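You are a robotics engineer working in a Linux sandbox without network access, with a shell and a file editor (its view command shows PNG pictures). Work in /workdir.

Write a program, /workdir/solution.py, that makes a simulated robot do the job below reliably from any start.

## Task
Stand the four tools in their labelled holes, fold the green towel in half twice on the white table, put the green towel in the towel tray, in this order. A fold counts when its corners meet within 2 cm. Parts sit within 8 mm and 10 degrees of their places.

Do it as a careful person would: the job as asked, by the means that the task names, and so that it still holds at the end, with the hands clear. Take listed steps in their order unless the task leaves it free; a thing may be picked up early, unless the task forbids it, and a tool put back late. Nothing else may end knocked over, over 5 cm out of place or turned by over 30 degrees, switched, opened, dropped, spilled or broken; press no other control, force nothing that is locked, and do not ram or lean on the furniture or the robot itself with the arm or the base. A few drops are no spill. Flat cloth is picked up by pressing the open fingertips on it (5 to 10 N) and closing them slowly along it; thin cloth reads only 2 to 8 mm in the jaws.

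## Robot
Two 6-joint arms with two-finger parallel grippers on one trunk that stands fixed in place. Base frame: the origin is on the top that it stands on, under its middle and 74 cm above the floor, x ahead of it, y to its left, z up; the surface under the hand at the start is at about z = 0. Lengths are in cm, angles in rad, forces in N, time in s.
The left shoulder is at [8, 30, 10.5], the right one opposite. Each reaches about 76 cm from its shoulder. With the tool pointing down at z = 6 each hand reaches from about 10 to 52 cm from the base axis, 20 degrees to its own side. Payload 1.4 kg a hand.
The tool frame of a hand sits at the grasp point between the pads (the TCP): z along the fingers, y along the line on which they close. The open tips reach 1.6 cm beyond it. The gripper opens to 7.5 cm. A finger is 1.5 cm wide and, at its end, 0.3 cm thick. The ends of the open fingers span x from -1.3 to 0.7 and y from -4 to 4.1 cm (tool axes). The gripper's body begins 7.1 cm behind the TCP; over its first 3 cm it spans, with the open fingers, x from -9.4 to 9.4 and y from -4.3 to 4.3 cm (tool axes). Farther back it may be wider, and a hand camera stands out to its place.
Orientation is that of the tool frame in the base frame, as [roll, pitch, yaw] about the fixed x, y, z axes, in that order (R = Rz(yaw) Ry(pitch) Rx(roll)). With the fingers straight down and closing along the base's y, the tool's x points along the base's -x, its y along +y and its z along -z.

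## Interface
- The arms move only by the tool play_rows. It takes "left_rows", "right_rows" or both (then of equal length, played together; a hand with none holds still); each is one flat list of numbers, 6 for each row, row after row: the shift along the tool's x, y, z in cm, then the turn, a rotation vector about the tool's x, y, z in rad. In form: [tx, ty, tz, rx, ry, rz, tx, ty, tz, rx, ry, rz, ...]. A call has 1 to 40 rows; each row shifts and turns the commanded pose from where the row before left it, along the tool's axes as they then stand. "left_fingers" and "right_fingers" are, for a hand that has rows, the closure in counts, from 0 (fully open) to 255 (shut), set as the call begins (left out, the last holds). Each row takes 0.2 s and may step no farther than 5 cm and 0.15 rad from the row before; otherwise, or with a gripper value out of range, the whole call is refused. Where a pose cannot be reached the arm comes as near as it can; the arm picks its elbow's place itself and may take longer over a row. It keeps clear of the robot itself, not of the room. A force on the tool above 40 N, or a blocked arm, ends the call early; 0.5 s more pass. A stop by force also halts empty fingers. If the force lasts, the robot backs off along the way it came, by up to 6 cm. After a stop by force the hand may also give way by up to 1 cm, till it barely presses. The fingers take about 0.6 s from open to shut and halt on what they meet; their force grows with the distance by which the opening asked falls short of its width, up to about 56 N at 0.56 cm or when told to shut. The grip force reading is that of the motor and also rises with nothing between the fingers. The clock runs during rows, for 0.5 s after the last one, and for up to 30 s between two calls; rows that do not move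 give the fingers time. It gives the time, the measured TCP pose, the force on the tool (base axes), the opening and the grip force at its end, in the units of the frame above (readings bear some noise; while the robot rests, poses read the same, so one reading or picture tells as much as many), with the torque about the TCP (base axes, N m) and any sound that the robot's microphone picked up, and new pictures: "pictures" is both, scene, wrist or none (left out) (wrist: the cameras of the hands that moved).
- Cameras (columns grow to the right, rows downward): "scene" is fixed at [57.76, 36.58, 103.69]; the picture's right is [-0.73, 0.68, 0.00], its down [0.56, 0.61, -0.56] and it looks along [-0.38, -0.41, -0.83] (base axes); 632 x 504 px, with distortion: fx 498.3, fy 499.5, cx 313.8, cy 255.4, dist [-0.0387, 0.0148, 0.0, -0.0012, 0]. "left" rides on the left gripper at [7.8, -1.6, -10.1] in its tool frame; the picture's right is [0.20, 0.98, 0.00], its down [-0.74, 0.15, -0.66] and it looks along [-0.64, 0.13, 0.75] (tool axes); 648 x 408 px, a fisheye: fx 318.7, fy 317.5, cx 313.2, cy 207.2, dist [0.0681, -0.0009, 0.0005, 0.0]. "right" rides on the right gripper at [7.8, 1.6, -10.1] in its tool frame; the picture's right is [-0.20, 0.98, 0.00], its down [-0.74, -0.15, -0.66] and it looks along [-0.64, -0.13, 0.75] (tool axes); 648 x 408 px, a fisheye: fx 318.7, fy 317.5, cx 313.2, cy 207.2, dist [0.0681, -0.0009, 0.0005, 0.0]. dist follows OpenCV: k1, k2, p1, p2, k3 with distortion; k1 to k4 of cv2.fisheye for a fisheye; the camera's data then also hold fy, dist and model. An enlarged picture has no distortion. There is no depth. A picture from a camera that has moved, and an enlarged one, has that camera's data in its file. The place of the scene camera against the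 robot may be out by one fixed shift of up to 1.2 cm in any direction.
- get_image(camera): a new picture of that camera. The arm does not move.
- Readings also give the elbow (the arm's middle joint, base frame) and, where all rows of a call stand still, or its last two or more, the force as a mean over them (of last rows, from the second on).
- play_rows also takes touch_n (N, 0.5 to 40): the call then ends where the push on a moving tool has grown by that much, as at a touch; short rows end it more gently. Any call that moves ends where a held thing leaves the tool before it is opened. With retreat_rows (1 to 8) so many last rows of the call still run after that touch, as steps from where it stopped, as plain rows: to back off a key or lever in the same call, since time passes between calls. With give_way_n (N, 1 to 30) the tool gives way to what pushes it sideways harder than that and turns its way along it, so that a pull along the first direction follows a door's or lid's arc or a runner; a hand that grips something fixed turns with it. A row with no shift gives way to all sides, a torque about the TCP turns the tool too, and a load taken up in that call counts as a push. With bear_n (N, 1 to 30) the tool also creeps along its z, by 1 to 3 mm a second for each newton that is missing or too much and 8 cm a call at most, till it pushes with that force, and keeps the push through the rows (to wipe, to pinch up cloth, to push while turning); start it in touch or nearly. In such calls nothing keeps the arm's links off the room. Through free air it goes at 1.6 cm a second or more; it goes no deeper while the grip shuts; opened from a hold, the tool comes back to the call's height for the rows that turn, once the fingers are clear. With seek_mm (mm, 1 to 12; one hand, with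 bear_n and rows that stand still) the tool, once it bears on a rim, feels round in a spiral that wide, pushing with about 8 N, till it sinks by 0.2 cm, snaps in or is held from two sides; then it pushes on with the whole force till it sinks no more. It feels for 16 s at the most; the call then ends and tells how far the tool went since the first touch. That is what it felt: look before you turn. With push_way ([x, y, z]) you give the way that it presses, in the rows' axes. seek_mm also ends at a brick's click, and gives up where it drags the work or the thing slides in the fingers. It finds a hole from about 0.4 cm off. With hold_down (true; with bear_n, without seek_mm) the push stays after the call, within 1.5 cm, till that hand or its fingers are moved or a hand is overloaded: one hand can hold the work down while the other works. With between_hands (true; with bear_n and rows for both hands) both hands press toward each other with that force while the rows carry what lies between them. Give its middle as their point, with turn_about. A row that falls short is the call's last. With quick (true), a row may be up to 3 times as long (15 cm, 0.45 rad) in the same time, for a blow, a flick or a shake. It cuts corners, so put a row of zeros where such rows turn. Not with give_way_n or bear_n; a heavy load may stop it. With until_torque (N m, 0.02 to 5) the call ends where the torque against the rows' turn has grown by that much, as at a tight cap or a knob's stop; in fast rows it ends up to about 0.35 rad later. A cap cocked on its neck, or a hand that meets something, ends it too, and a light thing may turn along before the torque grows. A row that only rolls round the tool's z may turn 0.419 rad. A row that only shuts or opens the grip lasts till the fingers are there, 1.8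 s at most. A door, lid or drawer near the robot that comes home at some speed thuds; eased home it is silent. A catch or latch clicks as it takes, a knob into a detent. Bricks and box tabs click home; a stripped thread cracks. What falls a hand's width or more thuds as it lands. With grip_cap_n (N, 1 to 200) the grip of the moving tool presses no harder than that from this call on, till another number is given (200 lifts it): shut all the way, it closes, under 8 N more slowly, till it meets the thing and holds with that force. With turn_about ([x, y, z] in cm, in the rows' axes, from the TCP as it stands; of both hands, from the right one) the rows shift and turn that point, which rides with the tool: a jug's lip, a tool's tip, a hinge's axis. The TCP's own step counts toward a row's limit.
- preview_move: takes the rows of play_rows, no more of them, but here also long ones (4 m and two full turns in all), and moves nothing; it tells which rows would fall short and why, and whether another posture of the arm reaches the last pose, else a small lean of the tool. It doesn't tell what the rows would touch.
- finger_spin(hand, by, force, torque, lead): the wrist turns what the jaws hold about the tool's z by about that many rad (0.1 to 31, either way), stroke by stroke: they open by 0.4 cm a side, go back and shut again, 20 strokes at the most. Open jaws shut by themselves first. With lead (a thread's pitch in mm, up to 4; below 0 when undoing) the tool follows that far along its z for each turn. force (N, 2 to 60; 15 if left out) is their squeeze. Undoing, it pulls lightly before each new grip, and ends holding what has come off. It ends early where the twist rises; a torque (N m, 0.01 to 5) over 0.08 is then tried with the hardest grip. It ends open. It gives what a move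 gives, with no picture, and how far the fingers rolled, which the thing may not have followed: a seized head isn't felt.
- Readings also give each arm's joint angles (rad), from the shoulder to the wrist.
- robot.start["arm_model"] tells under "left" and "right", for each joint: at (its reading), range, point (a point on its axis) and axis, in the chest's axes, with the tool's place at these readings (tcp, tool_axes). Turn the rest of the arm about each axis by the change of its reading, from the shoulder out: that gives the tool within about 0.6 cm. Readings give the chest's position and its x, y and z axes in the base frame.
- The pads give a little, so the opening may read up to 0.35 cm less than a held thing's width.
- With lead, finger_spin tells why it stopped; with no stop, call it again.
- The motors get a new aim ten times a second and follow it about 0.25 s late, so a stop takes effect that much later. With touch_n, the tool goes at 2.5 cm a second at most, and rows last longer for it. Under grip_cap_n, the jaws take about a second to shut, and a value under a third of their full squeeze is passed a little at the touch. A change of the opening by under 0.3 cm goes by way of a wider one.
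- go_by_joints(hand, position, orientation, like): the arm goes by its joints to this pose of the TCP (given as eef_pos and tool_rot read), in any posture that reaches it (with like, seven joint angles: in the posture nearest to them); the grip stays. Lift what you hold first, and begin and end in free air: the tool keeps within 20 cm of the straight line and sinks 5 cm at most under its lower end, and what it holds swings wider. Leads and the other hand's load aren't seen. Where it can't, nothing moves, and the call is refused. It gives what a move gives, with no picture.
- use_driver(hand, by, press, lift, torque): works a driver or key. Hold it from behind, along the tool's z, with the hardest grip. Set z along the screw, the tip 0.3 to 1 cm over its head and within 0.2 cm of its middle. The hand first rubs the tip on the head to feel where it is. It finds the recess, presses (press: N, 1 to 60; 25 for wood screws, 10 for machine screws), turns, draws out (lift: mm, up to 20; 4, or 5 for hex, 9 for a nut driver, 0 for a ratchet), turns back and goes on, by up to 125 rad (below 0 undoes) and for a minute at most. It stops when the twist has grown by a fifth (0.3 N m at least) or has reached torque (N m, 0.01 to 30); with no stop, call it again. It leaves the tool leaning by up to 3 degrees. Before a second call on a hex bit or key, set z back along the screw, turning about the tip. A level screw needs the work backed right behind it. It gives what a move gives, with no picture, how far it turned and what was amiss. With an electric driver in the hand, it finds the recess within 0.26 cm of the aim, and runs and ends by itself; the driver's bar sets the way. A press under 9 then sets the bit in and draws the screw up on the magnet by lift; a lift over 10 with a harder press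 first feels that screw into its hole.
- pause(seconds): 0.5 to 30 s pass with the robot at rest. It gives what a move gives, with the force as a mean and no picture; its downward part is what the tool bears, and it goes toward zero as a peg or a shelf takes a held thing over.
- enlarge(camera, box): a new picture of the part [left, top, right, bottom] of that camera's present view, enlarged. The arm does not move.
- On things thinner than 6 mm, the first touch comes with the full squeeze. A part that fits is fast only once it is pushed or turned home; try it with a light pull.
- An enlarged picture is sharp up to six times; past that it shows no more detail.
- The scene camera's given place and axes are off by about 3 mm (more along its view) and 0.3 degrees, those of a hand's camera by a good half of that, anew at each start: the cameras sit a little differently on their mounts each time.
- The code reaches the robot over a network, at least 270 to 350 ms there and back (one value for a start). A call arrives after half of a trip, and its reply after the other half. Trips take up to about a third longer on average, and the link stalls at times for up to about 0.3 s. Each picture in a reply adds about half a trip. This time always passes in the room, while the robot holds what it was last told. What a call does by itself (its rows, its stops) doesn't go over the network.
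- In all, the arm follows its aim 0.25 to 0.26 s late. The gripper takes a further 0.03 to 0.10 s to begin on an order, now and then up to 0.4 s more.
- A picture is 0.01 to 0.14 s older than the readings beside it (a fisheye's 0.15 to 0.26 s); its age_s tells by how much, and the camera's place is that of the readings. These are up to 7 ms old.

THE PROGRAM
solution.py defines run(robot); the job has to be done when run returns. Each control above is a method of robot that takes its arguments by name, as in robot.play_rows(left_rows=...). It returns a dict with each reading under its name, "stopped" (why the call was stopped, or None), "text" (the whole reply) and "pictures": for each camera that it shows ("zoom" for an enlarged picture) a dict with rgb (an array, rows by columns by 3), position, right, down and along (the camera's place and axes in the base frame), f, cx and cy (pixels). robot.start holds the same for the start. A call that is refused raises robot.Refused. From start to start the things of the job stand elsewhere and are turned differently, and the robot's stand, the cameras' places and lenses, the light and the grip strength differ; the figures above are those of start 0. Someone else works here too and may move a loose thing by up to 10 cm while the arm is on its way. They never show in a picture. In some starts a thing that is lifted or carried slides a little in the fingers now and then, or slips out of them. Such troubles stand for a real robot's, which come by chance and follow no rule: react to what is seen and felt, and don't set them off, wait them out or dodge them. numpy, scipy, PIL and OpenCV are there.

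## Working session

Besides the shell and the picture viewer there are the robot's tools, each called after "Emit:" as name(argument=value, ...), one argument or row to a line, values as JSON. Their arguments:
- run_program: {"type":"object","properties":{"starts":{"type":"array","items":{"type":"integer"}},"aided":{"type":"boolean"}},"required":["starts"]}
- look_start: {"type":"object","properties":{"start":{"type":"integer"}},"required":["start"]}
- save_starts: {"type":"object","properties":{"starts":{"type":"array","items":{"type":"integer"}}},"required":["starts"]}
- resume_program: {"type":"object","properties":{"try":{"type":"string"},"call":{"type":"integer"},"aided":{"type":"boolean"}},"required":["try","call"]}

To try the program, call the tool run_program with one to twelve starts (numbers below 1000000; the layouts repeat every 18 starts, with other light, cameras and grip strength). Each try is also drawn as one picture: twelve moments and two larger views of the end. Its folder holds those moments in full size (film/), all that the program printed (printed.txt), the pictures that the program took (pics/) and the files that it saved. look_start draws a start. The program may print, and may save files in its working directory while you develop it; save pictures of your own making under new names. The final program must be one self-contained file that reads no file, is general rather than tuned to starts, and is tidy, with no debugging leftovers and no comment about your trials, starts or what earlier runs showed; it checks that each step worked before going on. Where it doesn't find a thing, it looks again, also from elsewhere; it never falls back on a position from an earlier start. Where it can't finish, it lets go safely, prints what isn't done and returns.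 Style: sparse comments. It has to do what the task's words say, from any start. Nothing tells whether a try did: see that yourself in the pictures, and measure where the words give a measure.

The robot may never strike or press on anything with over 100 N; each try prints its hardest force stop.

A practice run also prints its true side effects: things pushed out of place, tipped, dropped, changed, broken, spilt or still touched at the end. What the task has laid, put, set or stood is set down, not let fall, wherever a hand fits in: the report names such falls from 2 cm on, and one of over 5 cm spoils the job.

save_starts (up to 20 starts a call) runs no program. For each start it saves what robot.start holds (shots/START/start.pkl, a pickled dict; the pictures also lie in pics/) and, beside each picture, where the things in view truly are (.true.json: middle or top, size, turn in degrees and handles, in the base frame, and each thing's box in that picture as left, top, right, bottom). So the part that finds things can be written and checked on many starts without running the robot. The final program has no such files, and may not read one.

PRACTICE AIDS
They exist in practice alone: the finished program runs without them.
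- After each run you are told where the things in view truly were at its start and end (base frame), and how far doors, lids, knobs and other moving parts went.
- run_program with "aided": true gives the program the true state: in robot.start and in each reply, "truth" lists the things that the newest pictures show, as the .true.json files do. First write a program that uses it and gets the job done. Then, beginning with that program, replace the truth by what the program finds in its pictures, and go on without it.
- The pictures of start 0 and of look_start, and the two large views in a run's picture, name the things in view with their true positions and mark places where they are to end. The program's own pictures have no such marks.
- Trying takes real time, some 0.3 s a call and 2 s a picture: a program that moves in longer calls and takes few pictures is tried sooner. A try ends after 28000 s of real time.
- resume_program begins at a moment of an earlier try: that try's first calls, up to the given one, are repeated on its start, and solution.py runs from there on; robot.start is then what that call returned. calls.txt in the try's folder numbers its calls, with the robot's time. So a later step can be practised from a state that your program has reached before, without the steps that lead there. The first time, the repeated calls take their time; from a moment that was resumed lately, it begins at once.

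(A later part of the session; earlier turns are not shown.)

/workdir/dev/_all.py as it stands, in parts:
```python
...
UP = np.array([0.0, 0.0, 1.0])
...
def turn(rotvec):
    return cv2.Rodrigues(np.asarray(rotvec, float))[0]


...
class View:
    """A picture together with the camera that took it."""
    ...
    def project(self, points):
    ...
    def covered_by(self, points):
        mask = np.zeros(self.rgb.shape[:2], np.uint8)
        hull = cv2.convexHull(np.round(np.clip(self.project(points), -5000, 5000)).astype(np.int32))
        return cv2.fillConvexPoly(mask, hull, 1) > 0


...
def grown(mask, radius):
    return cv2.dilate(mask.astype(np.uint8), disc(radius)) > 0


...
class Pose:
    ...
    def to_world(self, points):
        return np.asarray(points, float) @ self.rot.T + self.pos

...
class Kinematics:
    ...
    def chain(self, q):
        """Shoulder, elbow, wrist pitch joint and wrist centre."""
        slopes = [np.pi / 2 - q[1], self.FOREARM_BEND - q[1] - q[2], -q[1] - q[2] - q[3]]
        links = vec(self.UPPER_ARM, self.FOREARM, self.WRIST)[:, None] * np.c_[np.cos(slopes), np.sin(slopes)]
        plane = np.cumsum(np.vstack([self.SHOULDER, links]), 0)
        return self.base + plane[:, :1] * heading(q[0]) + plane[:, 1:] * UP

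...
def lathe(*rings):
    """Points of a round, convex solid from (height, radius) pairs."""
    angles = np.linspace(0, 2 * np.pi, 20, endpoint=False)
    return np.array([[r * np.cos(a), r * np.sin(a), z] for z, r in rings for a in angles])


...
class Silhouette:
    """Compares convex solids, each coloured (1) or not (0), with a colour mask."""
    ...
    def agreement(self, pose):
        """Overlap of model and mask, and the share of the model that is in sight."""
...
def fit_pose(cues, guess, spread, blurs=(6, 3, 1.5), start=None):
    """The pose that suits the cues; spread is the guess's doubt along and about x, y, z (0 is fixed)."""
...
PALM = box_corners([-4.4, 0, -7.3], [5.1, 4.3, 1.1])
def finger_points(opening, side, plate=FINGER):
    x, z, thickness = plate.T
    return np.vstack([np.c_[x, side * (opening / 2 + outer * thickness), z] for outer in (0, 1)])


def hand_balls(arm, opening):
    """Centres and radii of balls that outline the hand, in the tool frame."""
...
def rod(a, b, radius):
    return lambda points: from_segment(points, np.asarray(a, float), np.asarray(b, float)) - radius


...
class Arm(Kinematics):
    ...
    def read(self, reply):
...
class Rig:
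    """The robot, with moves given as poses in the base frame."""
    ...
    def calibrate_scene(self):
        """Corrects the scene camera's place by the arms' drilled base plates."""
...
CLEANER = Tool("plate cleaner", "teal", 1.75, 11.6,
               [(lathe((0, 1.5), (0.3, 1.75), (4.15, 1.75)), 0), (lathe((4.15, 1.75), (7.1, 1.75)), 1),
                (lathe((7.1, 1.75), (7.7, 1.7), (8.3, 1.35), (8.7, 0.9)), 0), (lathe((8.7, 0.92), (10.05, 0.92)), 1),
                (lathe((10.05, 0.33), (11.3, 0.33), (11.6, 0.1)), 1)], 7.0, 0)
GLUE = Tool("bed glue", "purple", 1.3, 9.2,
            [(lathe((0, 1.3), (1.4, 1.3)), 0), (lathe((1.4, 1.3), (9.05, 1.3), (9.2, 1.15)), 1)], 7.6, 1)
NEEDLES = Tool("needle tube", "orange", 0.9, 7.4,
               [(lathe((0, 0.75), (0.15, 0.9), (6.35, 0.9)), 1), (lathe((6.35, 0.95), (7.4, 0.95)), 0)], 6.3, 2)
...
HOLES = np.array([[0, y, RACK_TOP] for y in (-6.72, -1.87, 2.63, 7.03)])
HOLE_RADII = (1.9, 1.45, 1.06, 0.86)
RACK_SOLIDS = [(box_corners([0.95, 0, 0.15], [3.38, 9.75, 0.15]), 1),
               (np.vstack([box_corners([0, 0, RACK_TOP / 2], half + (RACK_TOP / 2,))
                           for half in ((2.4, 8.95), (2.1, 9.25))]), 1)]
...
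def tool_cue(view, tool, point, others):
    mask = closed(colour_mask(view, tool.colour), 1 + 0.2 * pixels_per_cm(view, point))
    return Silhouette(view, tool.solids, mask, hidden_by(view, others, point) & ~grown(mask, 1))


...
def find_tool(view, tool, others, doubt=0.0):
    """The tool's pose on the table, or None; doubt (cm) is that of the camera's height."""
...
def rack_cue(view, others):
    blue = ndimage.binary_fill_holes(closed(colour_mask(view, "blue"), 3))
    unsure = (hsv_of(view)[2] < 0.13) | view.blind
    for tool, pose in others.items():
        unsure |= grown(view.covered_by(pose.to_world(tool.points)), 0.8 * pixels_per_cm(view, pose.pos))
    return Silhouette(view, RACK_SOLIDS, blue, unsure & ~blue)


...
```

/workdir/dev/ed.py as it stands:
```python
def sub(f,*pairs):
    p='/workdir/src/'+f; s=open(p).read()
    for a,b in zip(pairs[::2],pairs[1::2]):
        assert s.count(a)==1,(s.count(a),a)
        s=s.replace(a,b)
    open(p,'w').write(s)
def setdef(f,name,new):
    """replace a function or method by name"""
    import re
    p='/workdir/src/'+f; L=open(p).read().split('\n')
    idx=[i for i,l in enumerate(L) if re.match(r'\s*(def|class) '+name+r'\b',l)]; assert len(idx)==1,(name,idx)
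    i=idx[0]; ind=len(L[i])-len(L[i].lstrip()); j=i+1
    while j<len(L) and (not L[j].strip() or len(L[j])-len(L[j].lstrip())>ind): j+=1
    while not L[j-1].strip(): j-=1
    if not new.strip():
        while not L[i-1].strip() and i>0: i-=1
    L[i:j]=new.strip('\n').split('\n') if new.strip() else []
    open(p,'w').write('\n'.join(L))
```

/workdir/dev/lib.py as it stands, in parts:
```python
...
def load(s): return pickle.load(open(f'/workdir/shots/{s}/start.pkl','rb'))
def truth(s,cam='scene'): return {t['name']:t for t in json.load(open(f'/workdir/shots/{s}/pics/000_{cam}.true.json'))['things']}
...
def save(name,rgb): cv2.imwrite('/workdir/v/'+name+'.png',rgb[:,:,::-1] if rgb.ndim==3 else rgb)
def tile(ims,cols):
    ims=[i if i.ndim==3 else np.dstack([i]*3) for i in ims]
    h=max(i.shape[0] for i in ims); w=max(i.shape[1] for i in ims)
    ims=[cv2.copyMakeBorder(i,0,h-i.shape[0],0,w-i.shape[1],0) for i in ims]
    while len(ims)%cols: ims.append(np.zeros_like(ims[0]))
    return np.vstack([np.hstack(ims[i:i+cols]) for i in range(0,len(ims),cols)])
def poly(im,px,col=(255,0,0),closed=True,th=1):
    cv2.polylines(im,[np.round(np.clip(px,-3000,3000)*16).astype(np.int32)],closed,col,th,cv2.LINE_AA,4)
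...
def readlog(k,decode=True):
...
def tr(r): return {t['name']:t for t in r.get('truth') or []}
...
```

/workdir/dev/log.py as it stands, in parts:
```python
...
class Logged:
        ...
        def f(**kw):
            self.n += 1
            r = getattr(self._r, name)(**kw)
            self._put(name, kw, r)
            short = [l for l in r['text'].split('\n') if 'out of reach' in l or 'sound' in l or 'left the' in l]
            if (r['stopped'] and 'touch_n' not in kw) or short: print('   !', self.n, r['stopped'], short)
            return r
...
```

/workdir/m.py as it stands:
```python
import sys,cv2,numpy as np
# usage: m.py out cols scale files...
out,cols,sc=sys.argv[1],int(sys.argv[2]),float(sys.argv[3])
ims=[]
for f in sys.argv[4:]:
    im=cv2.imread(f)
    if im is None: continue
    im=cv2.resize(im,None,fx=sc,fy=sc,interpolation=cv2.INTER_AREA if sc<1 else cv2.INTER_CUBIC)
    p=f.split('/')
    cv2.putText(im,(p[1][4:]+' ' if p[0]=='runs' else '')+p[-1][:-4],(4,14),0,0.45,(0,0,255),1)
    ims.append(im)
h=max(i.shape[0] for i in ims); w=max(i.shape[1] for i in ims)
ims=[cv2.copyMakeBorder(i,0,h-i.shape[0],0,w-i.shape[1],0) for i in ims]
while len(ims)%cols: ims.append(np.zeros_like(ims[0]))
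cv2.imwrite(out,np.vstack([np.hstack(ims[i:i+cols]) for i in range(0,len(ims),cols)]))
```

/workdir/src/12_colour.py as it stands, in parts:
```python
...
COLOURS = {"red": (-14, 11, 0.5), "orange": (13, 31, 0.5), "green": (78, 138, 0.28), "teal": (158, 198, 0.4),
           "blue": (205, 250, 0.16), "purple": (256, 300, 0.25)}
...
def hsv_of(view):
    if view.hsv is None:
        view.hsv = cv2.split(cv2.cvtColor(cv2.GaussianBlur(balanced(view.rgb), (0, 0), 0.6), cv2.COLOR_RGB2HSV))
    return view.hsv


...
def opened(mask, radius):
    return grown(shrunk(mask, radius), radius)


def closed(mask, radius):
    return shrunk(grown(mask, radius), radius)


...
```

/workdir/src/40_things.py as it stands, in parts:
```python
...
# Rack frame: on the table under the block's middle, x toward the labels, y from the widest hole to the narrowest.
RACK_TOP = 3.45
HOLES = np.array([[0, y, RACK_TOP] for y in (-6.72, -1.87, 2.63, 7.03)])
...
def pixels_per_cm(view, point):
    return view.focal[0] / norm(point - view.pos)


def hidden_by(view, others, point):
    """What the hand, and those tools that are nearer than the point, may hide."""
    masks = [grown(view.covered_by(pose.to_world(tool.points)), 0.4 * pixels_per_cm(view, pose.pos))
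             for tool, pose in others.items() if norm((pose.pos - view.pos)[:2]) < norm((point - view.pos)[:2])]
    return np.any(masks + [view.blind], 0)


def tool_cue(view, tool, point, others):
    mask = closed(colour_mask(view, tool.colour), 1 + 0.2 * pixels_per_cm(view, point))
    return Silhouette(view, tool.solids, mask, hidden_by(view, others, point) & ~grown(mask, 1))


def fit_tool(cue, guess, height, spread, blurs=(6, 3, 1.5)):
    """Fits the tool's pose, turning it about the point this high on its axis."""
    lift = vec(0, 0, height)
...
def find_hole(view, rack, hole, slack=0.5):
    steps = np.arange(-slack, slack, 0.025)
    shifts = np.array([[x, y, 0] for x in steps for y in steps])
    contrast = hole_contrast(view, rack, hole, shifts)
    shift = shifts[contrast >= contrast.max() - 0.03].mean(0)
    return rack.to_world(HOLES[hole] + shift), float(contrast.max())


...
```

```bash
cd /workdir; cat > dev/a14.py <<'E'
exec(open('/workdir/dev/lib.py').read())
ims=[]
for s,n,m in ((4,7,15),(7,7,17),(9,11,18)):
    L={e[0]:e for e in readlog((5,s))}
    v=View(L[n][3]['pictures']['right'])
    cue=rack_cue(v,{})
    r=L[n-1][3]; P=Pose(r['right_eef_pos'],Rotation.from_euler('xyz',r['right_tool_rot']).as_matrix()); o=r['right_gripper_width']
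    v.blind=grown(np.any([v.covered_by(P.to_world(p)) for p in [finger_points(o,1),finger_points(o,-1),PALM]],0),5)
    cue=rack_cue(v,{})
    rack=fit_pose([cue],Pose([15.5,-46.45,0],np.eye(3)),[0.8,0.8,0.5,0.035,0.035,0.05],(14,8,4,2,1.5))
    print(rack.pos)
    im=v.rgb.copy(); im=np.clip(im*(180/np.percentile(im,90)),0,255).astype(np.uint8)
    for p,_ in RACK_SOLIDS: poly(im,cv2.convexHull(v.project(rack.to_world(p)).astype(np.float32))[:,0])
    for h in range(4): poly(im,v.project(rack.to_world(HOLES[h]+lathe((0,HOLE_RADII[h])))),(255,255,0))
    ims.append(im); ims.append(L[m][3]['pictures']['right']['rgb'])
save('a',tile(ims,2))
print({k:v for k,v in truth(4).items() if 'rack' in k or 'hole' in k}); print(json.load(open('/workdir/shots/4/pics/000_scene.true.json')).keys())
E
python3 dev/a14.py
```

```text
[ 15.02 -46.44   1.15]
[ 14.83 -45.4    0.5 ]
[ 15.33 -45.54  -0.1 ]
{}
dict_keys(['time_s', 'things'])
```

View /workdir/v/a.png

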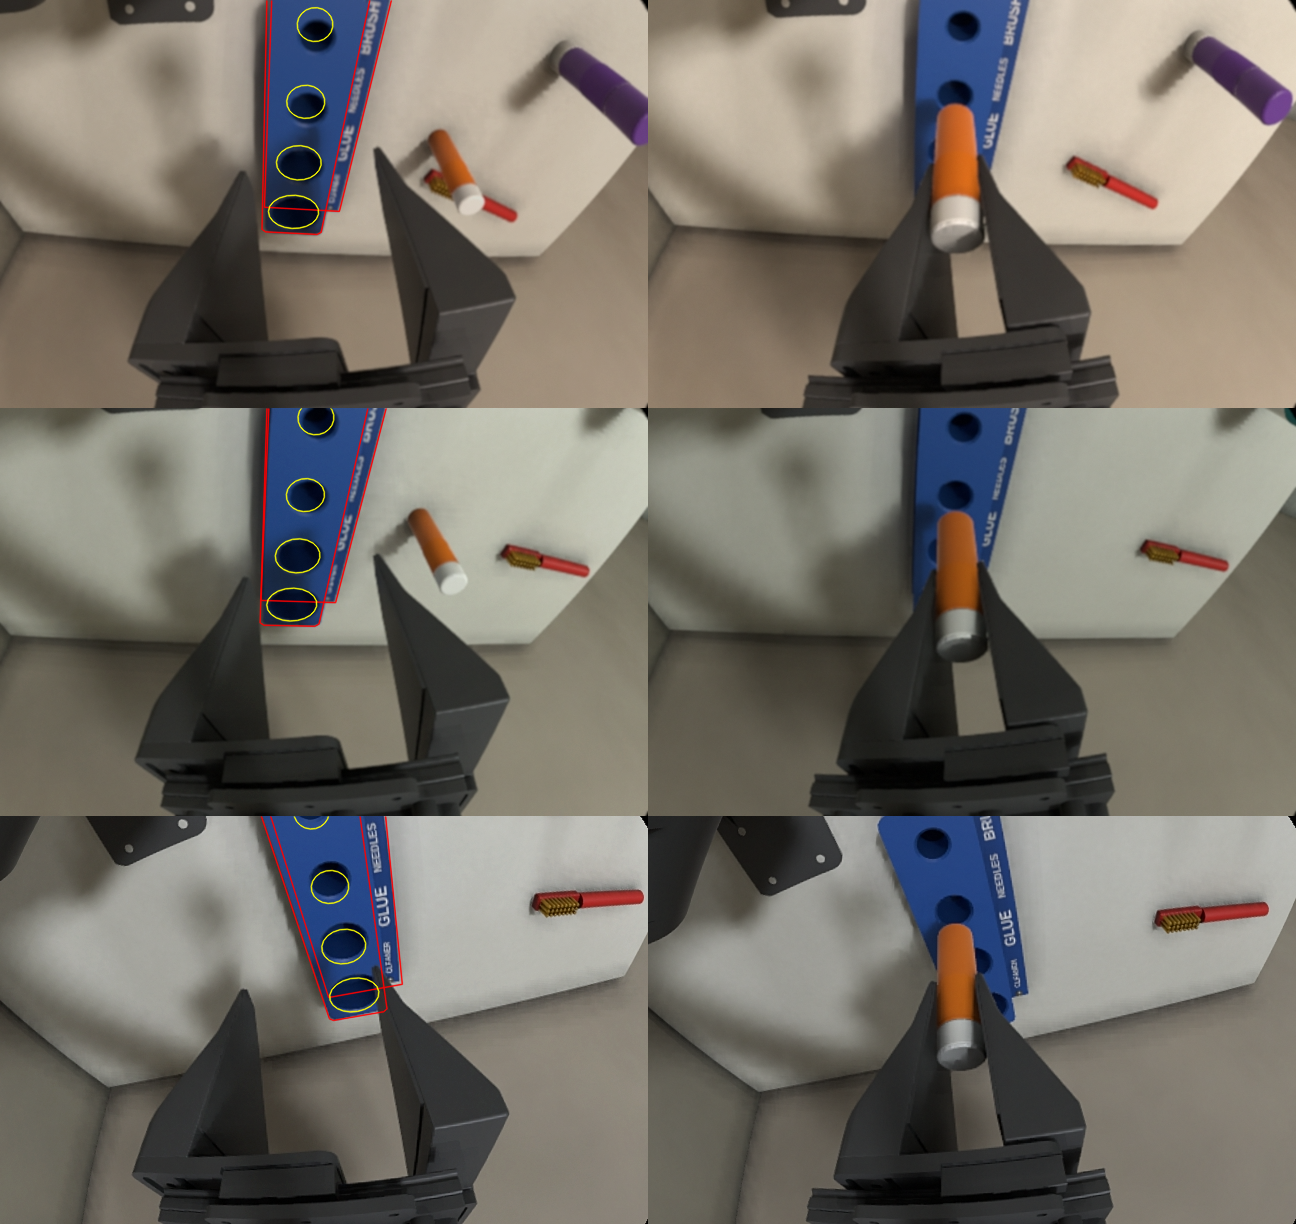

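```bash
cd /workdir; cat > dev/a15.py <<'E'
exec(open('/workdir/dev/lib.py').read())
for s,pairs in ((4,[(12,18),(57,63),(93,109)]),(7,[(14,21),(61,68)]),(9,[(15,22),(50,58)])):
    L={e[0]:e for e in readlog((5,s),False)}
    for a,b in pairs: print(s,a,b,round(L[b][3]['right_eef_pos'][2]-L[a][3]['right_eef_pos'][2],2),[ (k,t['centre'],t['foot_top_z'],t['tilt']) for k,t in tr(L[b][3]).items() if 'foot_top_z' in t and 3<t['foot_top_z'][0]<4])
L={e[0]:e for e in readlog((5,7),False)}
arm=Arm('right',L[0][3]); print(arm.low,arm.high)
for n in (80,84,88,92):
    arm.read(L[n][3]); c,r=hand_balls(arm,arm.opening); P=arm.pose.to_world(c); sh,el=arm.chain(arm.joints)[:2]
    print(n,arm.joints,arm.pose.pos,arm.opening,[(round((f(P)-r).min(),2),c[(f(P)-r).argmin()]) for f in (rod(arm.base,arm.base+10*UP,4.5),rod(sh,el,3.5))], P[(rod(arm.base,arm.base+10*UP,4.5)(P)-r).argmin()])
print(L[49][3]['text'][:600]); print({k:v for k,v in L[49][3].items() if 'sound' in k})
L={e[0]:e for e in readlog((5,4),False)}
for n in (97,98,134):
    arm.read(L[n][3]); print(n,arm.joints,arm.pose.pos,arm.chain(arm.joints), arm.pose.to_world(hand_balls(arm,3)[0]).min(0))
E
python3 dev/a15.py; ls runs/005_start4/film runs/005_start4 | head -30
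```

```text
4 12 18 3.66 [('nozzle needle tube', [15.4, -43.3, 7.3], [3.6, 11.0], 1)]
4 57 63 3.67 [('bed glue tube', [15.5, -48.2, 8.2], [3.5, 12.9], 4)]
4 93 109 3.84 [('plate cleaner bottle', [15.5, -52.6, 9.4], [3.4, 15.4], 5)]
7 14 21 3.69 [('nozzle needle tube', [15.4, -43.4, 7.3], [3.6, 11.0], 0)]
7 61 68 4.27 [('plate cleaner bottle', [15.2, -53.1, 9.4], [3.5, 15.3], 2), ('nozzle needle tube', [15.1, -46.6, 4.5], [3.4, 5.6], 90)]
9 15 22 3.65 [('nozzle needle tube', [15.4, -43.2, 7.3], [3.6, 11.1], 2)]
9 50 58 3.84 [('bed glue tube', [15.5, -48.4, 8.1], [3.4, 12.8], 5)]
[-2.58 -1.54 -1.54 -1.54 -1.54 -2.06] [3.02 2.06 1.48 1.54 1.54 2.06]
80 [ 0.6  -0.25  0.89  1.48  0.59 -0.57] [ 16.64 -36.29  11.13] 5.5 [(np.float64(2.4), array([-2.  ,  5.05, -5.  ])), (np.float64(1.74), array([-2.  ,  5.05, -5.  ]))] [ 12.33 -30.5   12.7 ]
84 [ 0.78 -0.34  0.74  1.48  0.37 -0.38] [ 16.66 -30.13  11.31] 5.49 [(np.float64(2.72), array([ 0.63,  4.01, -2.1 ])), (np.float64(1.72), array([  8.6,   1.7, -10.7]))] [ 12.58 -28.51  12.58]
88 [ 0.78 -0.33  0.75  1.46  0.39 -0.4 ] [ 16.91 -30.28  11.13] 5.49 [(np.float64(2.8), array([ 0.63,  4.01, -2.1 ])), (np.float64(1.96), array([ 0.67,  4.58, -3.7 ]))] [ 12.78 -28.77  12.4 ]
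92 [ 0.8  -0.36  0.74  1.47  0.37 -0.39] [ 16.66 -29.92  11.37] 5.49 [(np.float64(2.7), array([ 0.63,  4.01, -2.1 ])), (np.float64(1.81), array([  8.6,   1.7, -10.7]))] [ 12.52 -28.44  12.63]
clock: 149.0
left_eef_pos: [19.55, 34.2, 18.27]
left_tool_rot: [-3.138, 0.304, -2.843]
left_ft_force: [-0.1, 0.4, -0.8]
left_torque: [-0.03, 0.01, -0.01]
left_gripper_width: 7.52
left_finger_force: 0.1
left_joint angles: [-0.305, -0.564, 0.0, 1.979, 1.422, 1.566, -0.007]
left_elbow: [-5.4, 26.37, 32.58]
right_eef_pos: [18.58, -45.72, 15.13]
right_tool_rot: [3.138, 0.155, 2.278]
right_ft_force: [-1.3, 0.2, -1.5]
right_torque: [-0.03, 0.0, 0.03]
right_gripper_width: 0.01
right_finger_force: 43.1
right_joint angles: [-0.895, -0.239, 0.0, 1.915, 1.311, 1.562, -0.031]
right_elbow: [3.44, -26.88, 36
{}
97 [-1.22 -0.05  0.27  1.2   0.01  0.17] [ 15.1  -53.53  13.02] [[  6.68 -31.88  10.5 ]
 [  6.24 -30.66  36.87]
 [ 14.86 -54.36  37.42]
 [ 15.23 -55.39  30.1 ]] [ 10.88 -62.69  11.33]
98 [-1.22 -0.05  0.27  1.2   0.02  0.17] [ 15.12 -53.42  12.94] [[  6.69 -31.88  10.5 ]
 [  6.24 -30.66  36.87]
 [ 14.91 -54.35  37.35]
 [ 15.28 -55.36  30.03]] [ 10.92 -62.62  11.25]
134 [ 0.53 -0.11  0.93  1.5   0.64 -0.55] [ 15.67 -38.01  11.23] [[  7.72 -28.99  10.5 ]
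 [  5.16 -30.49  36.73]
 [ 23.36 -19.8   22.93]
 [ 19.04 -22.34  17.49]] [ 12.63 -40.01   6.59]
runs/005_start4:
calls.txt
film
film.png
log.pkl
pics
printed.txt
solution.py

runs/005_start4/film:
00_0s.png
01_17s.png
02_35s.png
03_62s.png
04_95s.png
05_119s.png
06_147s.png
07_188s.png
08_226s.png
09_253s.png
10_325s.png
11_376s.png
```

```bash
cd /workdir; python3 m.py v/a.png 2 1.0 runs/005_start4/film/09_253s.png runs/005_start4/film/11_376s.png; sed -n 96,102p runs/005_start4/calls.txt | cut -c1-300; python3 - <<'E'
exec(open('/workdir/dev/lib.py').read())
L={e[0]:e for e in readlog((5,4),False)}
for n in (95,97,98,99,100,101):
    r=L[n][3]; print(n,np.reshape(L[n][2]['right_rows'],(-1,6)).sum(0),len(L[n][2]['right_rows'])//6,r['right_eef_pos'],r['right_ft_force'],r['stopped'],r['right_joint angles'],[ (t['centre'],t['foot_top_z'],t['tilt']) for k,t in tr(r).items() if 'bottle' in k])
E
```

```text
96 247.6 s get_image
97 249.8 s play_rows
98 250.9 s play_rows
99 252.0 s play_rows
100 253.1 s play_rows
101 254.6 s play_rows
102 273.7 s play_rows
95 [ -7.46 -29.62  -3.22   0.29  -0.01   1.47] 23 [15.14, -53.32, 13.46] [-0.3, -0.6, -0.6] None [-1.216, -0.051, 0.0, 1.822, 1.227, 1.59, 0.176] [([15.4, -52.9, 12.7], [6.8, 18.6], 2)]
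97 [-0.31 -0.09  2.46  0.    0.04  0.  ] 5 [15.1, -53.53, 13.02] [-1.0, 3.0, 1.7] None [-1.222, -0.049, 0.0, 1.838, 1.204, 1.585, 0.175] [([15.5, -53.1, 12.3], [6.5, 18.2], 2)]
98 [-0.11 -0.02  2.    0.01  0.05 -0.  ] 1 [15.12, -53.42, 12.94] [0.2, 0.1, 0.0] stopped in row 1 (right hand): the arm was blocked (forearm on something outside); the commanded pose is now the measured one [-1.22, -0.049, 0.0, 1.841, 1.204, 1.587, 0.175] [([15.5, -53.0, 12.2], [6.3, 18.1], 2)]
99 [-0.23 -0.06  1.94  0.01  0.04  0.  ] 1 [15.13, -53.48, 12.75] [-0.6, 4.4, 1.7] None [-1.222, -0.045, 0.0, 1.847, 1.197, 1.583, 0.171] [([15.6, -53.0, 12.1], [6.2, 18.0], 2)]
100 [-0.2  -0.06  1.74  0.01  0.04  0.  ] 1 [15.08, -53.54, 12.41] [-1.6, 7.6, 3.5] None [-1.223, -0.033, 0.0, 1.848, 1.194, 1.585, 0.173] [([15.6, -53.0, 12.1], [6.2, 17.9], 2)]
101 [0.71 0.04 4.44 0.   0.   0.  ] 19 [15.14, -53.35, 12.53] [0.8, 1.8, -0.1] stopped in row 4 (right hand): the arm was blocked (forearm on something outside); the commanded pose is now the measured one [-1.218, -0.045, 0.0, 1.855, 1.194, 1.585, 0.173] [([15.6, -52.9, 11.8], [5.9, 17.7], 2)]
```

View /workdir/v/a.png

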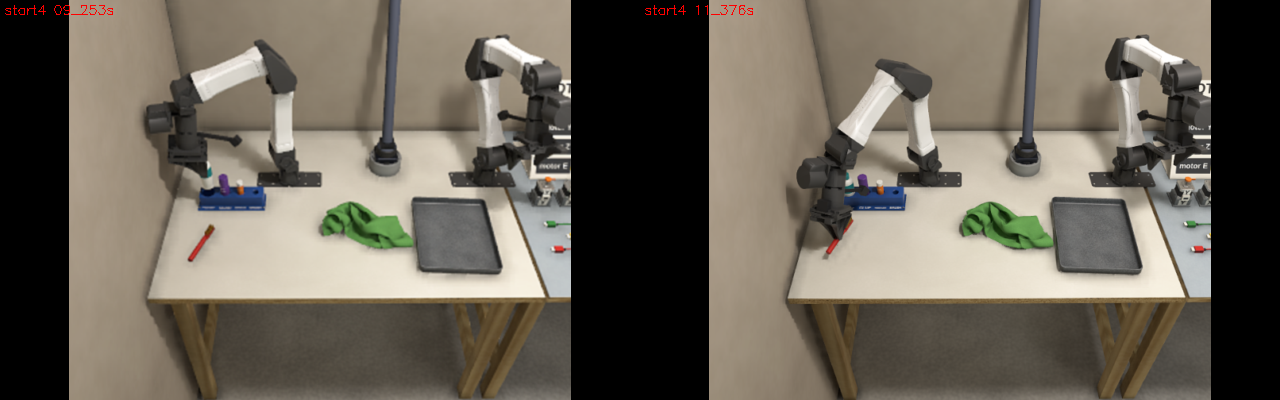

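```bash
cd /workdir; cat > dev/a16.py <<'E'
exec(open('/workdir/dev/lib.py').read())
ims=[]
for s in (0,2,4,9,5,13):
    st=load(s); v=View(st['pictures']['scene']); im=cv2.resize(v.rgb,None,fx=3,fy=3,interpolation=cv2.INTER_CUBIC)
    arm=Arm('right',st); q=arm.joints; ch=arm.chain(q)
    ax=turn(UP*q[0])@turn([0,sum(q[1:4]),0])@UP
    balls=[(ch[3]+5.5*ax,4.2),(ch[3],3.8),(ch[2],4.0),(ch[1],5.5)]
    for c,r in balls:
        p=v.project(c)*3+1; cv2.circle(im,tuple(int(x) for x in p),int(3*r*v.focal[0]/((c-v.pos)@v.rot[:,2])),(255,0,0),1)
    c=(v.project(ch[2])*3).astype(int); x0=max(0,c[0]-200); y0=max(0,c[1]-170)
    ims.append(im[y0:y0+380,x0:x0+420])
save('a',tile(ims,3))
E
python3 dev/a16.py
```

```text
(no output)
```

View /workdir/v/a.png

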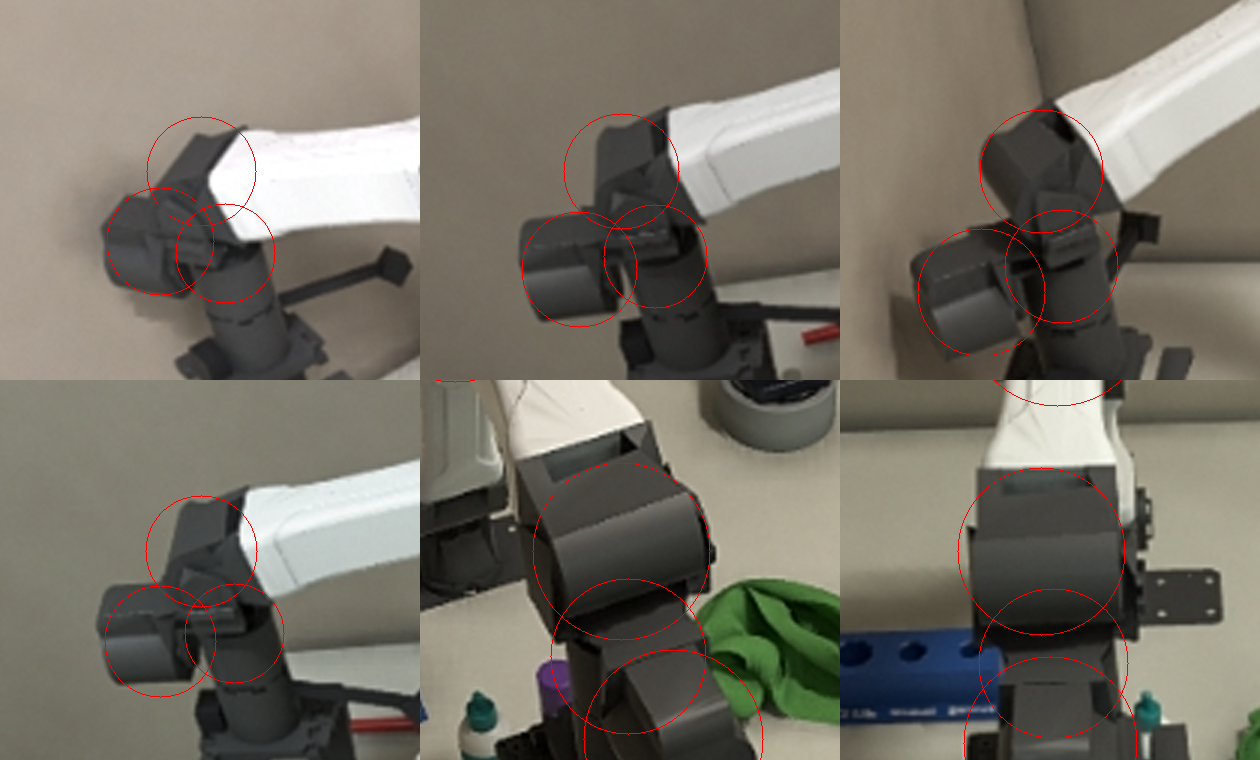

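```bash
cd /workdir; cat >> dev/lib.py <<'E'
def hview(L,n,side='right'):
    v=View(L[n][3]['pictures'][side]); m=n
    while side+'_eef_pos' not in L[m][3]: m-=1
    arm=Arm(side,L[0][3]); arm.read(L[m][3]); o=arm.opening
    v.blind=grown(np.any([v.covered_by(arm.pose.to_world(p)) for p in [finger_points(o,1),finger_points(o,-1),PALM]],0),5)
    return v,arm
def crop(v,pts,draw,scale=3,pad=25,mask=None):
    px=v.project(pts); lo=np.maximum(px.min(0)-pad,0).astype(int); hi=np.minimum(px.max(0)+pad,v.size).astype(int)
    im=v.rgb[lo[1]:hi[1],lo[0]:hi[0]]; im=np.clip(im*(190/np.percentile(v.rgb,90)),0,255).astype(np.uint8)
    im=cv2.resize(im,None,fx=scale,fy=scale,interpolation=cv2.INTER_CUBIC)
    if mask is not None:
        m=cv2.resize(mask[lo[1]:hi[1],lo[0]:hi[0]].astype(np.uint8),None,fx=scale,fy=scale,interpolation=cv2.INTER_NEAREST)
        cv2.drawContours(im,cv2.findContours(m,cv2.RETR_LIST,cv2.CHAIN_APPROX_NONE)[0],-1,(0,255,0),1)
    for p in draw: poly(im,(cv2.convexHull(v.project(p).astype(np.float32))[:,0]-lo+0.5)*scale-0.5,(0,0,255))
    return im
E
cat > dev/a17.py <<'E'
exec(open('/workdir/dev/lib.py').read())
ims=[]
for s,ns in ((4,(9,52,91)),(7,(9,44,56))):
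    L={e[0]:e for e in readlog((5,s))}
    for n,tool in zip(ns,(NEEDLES,GLUE,CLEANER)):
        v,arm=hview(L,n); p=find_tool(v,tool,{},0.5); print(p.pos)
        ims.append(crop(v,p.to_world(tool.points),[p.to_world(a) for a,_ in tool.solids],2.6,mask=tool_cue(v,tool,p.pos,{}).mask))
save('a',tile([ims[i] for i in (0,3,1,4,2,5)],6))
E
python3 dev/a17.py
```

```text
[ 26.74 -48.36  -0.95]
[ 34.64 -38.63  -0.83]
[ 26.6  -27.99  -0.52]
[ 24.67 -46.61  -1.4 ]
[ 24.86 -29.25  -0.93]
[ 37.26 -31.31  -0.74]
```

View /workdir/v/a.png

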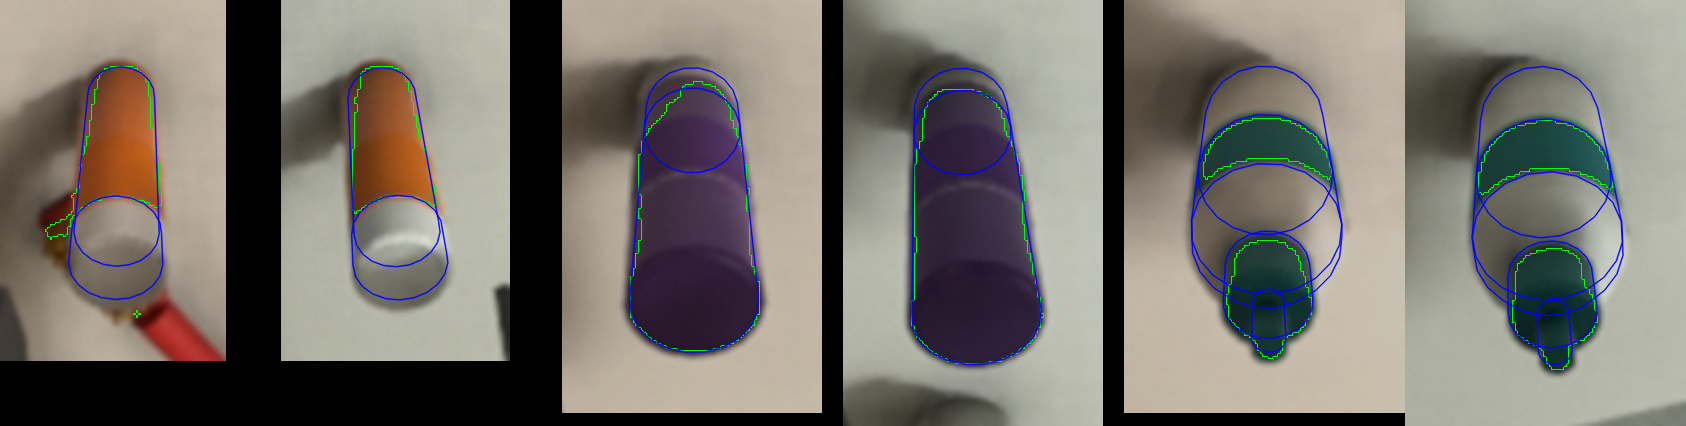

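```bash
cd /workdir; python3 - <<'E'
exec(open('dev/ed.py').read())
setdef('12_colour.py','colour_mask','''
def colour_mask(view, colour, strictness=1.0):
    hue, saturation, value = hsv_of(view)
    low, high, least = COLOURS[colour]
    slack = 20 * (1 - strictness)
    mask = (hue - low + slack) % 360 < high - low + 2 * slack
    return opened(mask & (saturation > least * strictness) & (saturation * value > 0.045 * strictness), 1)
''')
setdef('40_things.py','tool_cue','''
def tool_cue(view, tool, point, others):
    scale = pixels_per_cm(view, point)
    mask = grown(colour_mask(view, tool.colour), 2 + 0.1 * scale) & colour_mask(view, tool.colour, 0.6)
    mask = closed(mask, 1 + 0.2 * scale)
    return Silhouette(view, tool.solids, mask, hidden_by(view, others, point) & ~grown(mask, 1))
''')
sub('40_things.py','RACK_TOP = 3.45','RACK_TOP = 3.6')
E
cat > dev/a18.py <<'E'
exec(open('/workdir/dev/lib.py').read())
ims=[]
for s,ns in ((4,(9,52,91)),(7,(9,44,56)),(9,(13,45))):
    L={e[0]:e for e in readlog((5,s))}
    for n,tool in zip(ns,(NEEDLES,GLUE,CLEANER)):
        v,arm=hview(L,n); p=find_tool(v,tool,{},0.5); print(s,tool.name,p.pos)
    class R: pass
    rb=R(); rb.start=L[0][3]; rb.get_image=lambda camera: L[4][3]
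    rig=Rig(rb); rig.calibrate_scene()
    v=View(L[5][3]['pictures']['zoom']); v.pos,v.rot=rig.scene.pos,rig.scene.rot
    rack=fit_pose([rack_cue(v,{})],Pose([15.5,-46.45,0],np.eye(3)),[1,1,0,0,0,0.1]); print(rack.pos,rack_cue(v,{}).agreement(rack),v.focal)
    print([ (find_hole(v,rack,h)[0][:2],round(find_hole(v,rack,h)[1],2)) for h in range(4)])
    ims.append(crop(v,rack.to_world(RACK_SOLIDS[0][0]),[rack.to_world(p) for p,_ in RACK_SOLIDS]+[rack.to_world(HOLES[h]+lathe((0,HOLE_RADII[h]))) for h in range(4)],2,40,mask=rack_cue(v,{}).mask))
save('a',tile(ims,2))
E
python3 dev/a18.py
```

```text
4 needle tube [ 26.21 -47.72   0.48]
4 bed glue [ 34.24 -38.46  -0.3 ]
4 plate cleaner [ 26.4  -27.95  -0.15]
scene shift [ 0.32 -0.03  0.32] [True, True]
[ 15.4  -46.41   0.  ] (np.float64(0.9673802242609582), np.float64(0.9714651311580295)) [1732.7 1732.7]
[(array([ 15.76, -53.15]), 0.69), (array([ 15.76, -48.26]), 0.72), (array([ 15.75, -43.77]), 0.76), (array([ 15.76, -39.39]), 0.76)]
7 needle tube [ 24.24 -46.15  -0.25]
7 bed glue [ 24.5  -29.19  -0.42]
7 plate cleaner [ 37.07 -31.27  -0.41]
scene shift [-0.2  -0.25  1.01] [True, True]
[ 15.3  -46.45   0.  ] (np.float64(0.9482137004260898), np.float64(0.9535266974291364)) [1186.2 1186.2]
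[(array([ 15.64, -53.19]), 0.69), (array([ 15.63, -48.31]), 0.73), (array([ 15.64, -43.83]), 0.74), (array([ 15.65, -39.45]), 0.74)]
9 needle tube [ 32.97 -38.38   0.02]
9 bed glue [ 40.86 -32.99  -0.13]
scene shift [-0.37 -0.7   0.01] [True, True]
[ 15.49 -48.48   0.  ] (np.float64(0.6174871418074945), np.float64(0.6105783202557397)) [1632.4 1632.4]
[(array([ 15.48, -54.78]), 0.09), (array([ 15.42, -50.84]), 0.05), (array([ 15.27, -46.3 ]), 0.05), (array([ 15.87, -41.28]), 0.06)]
```

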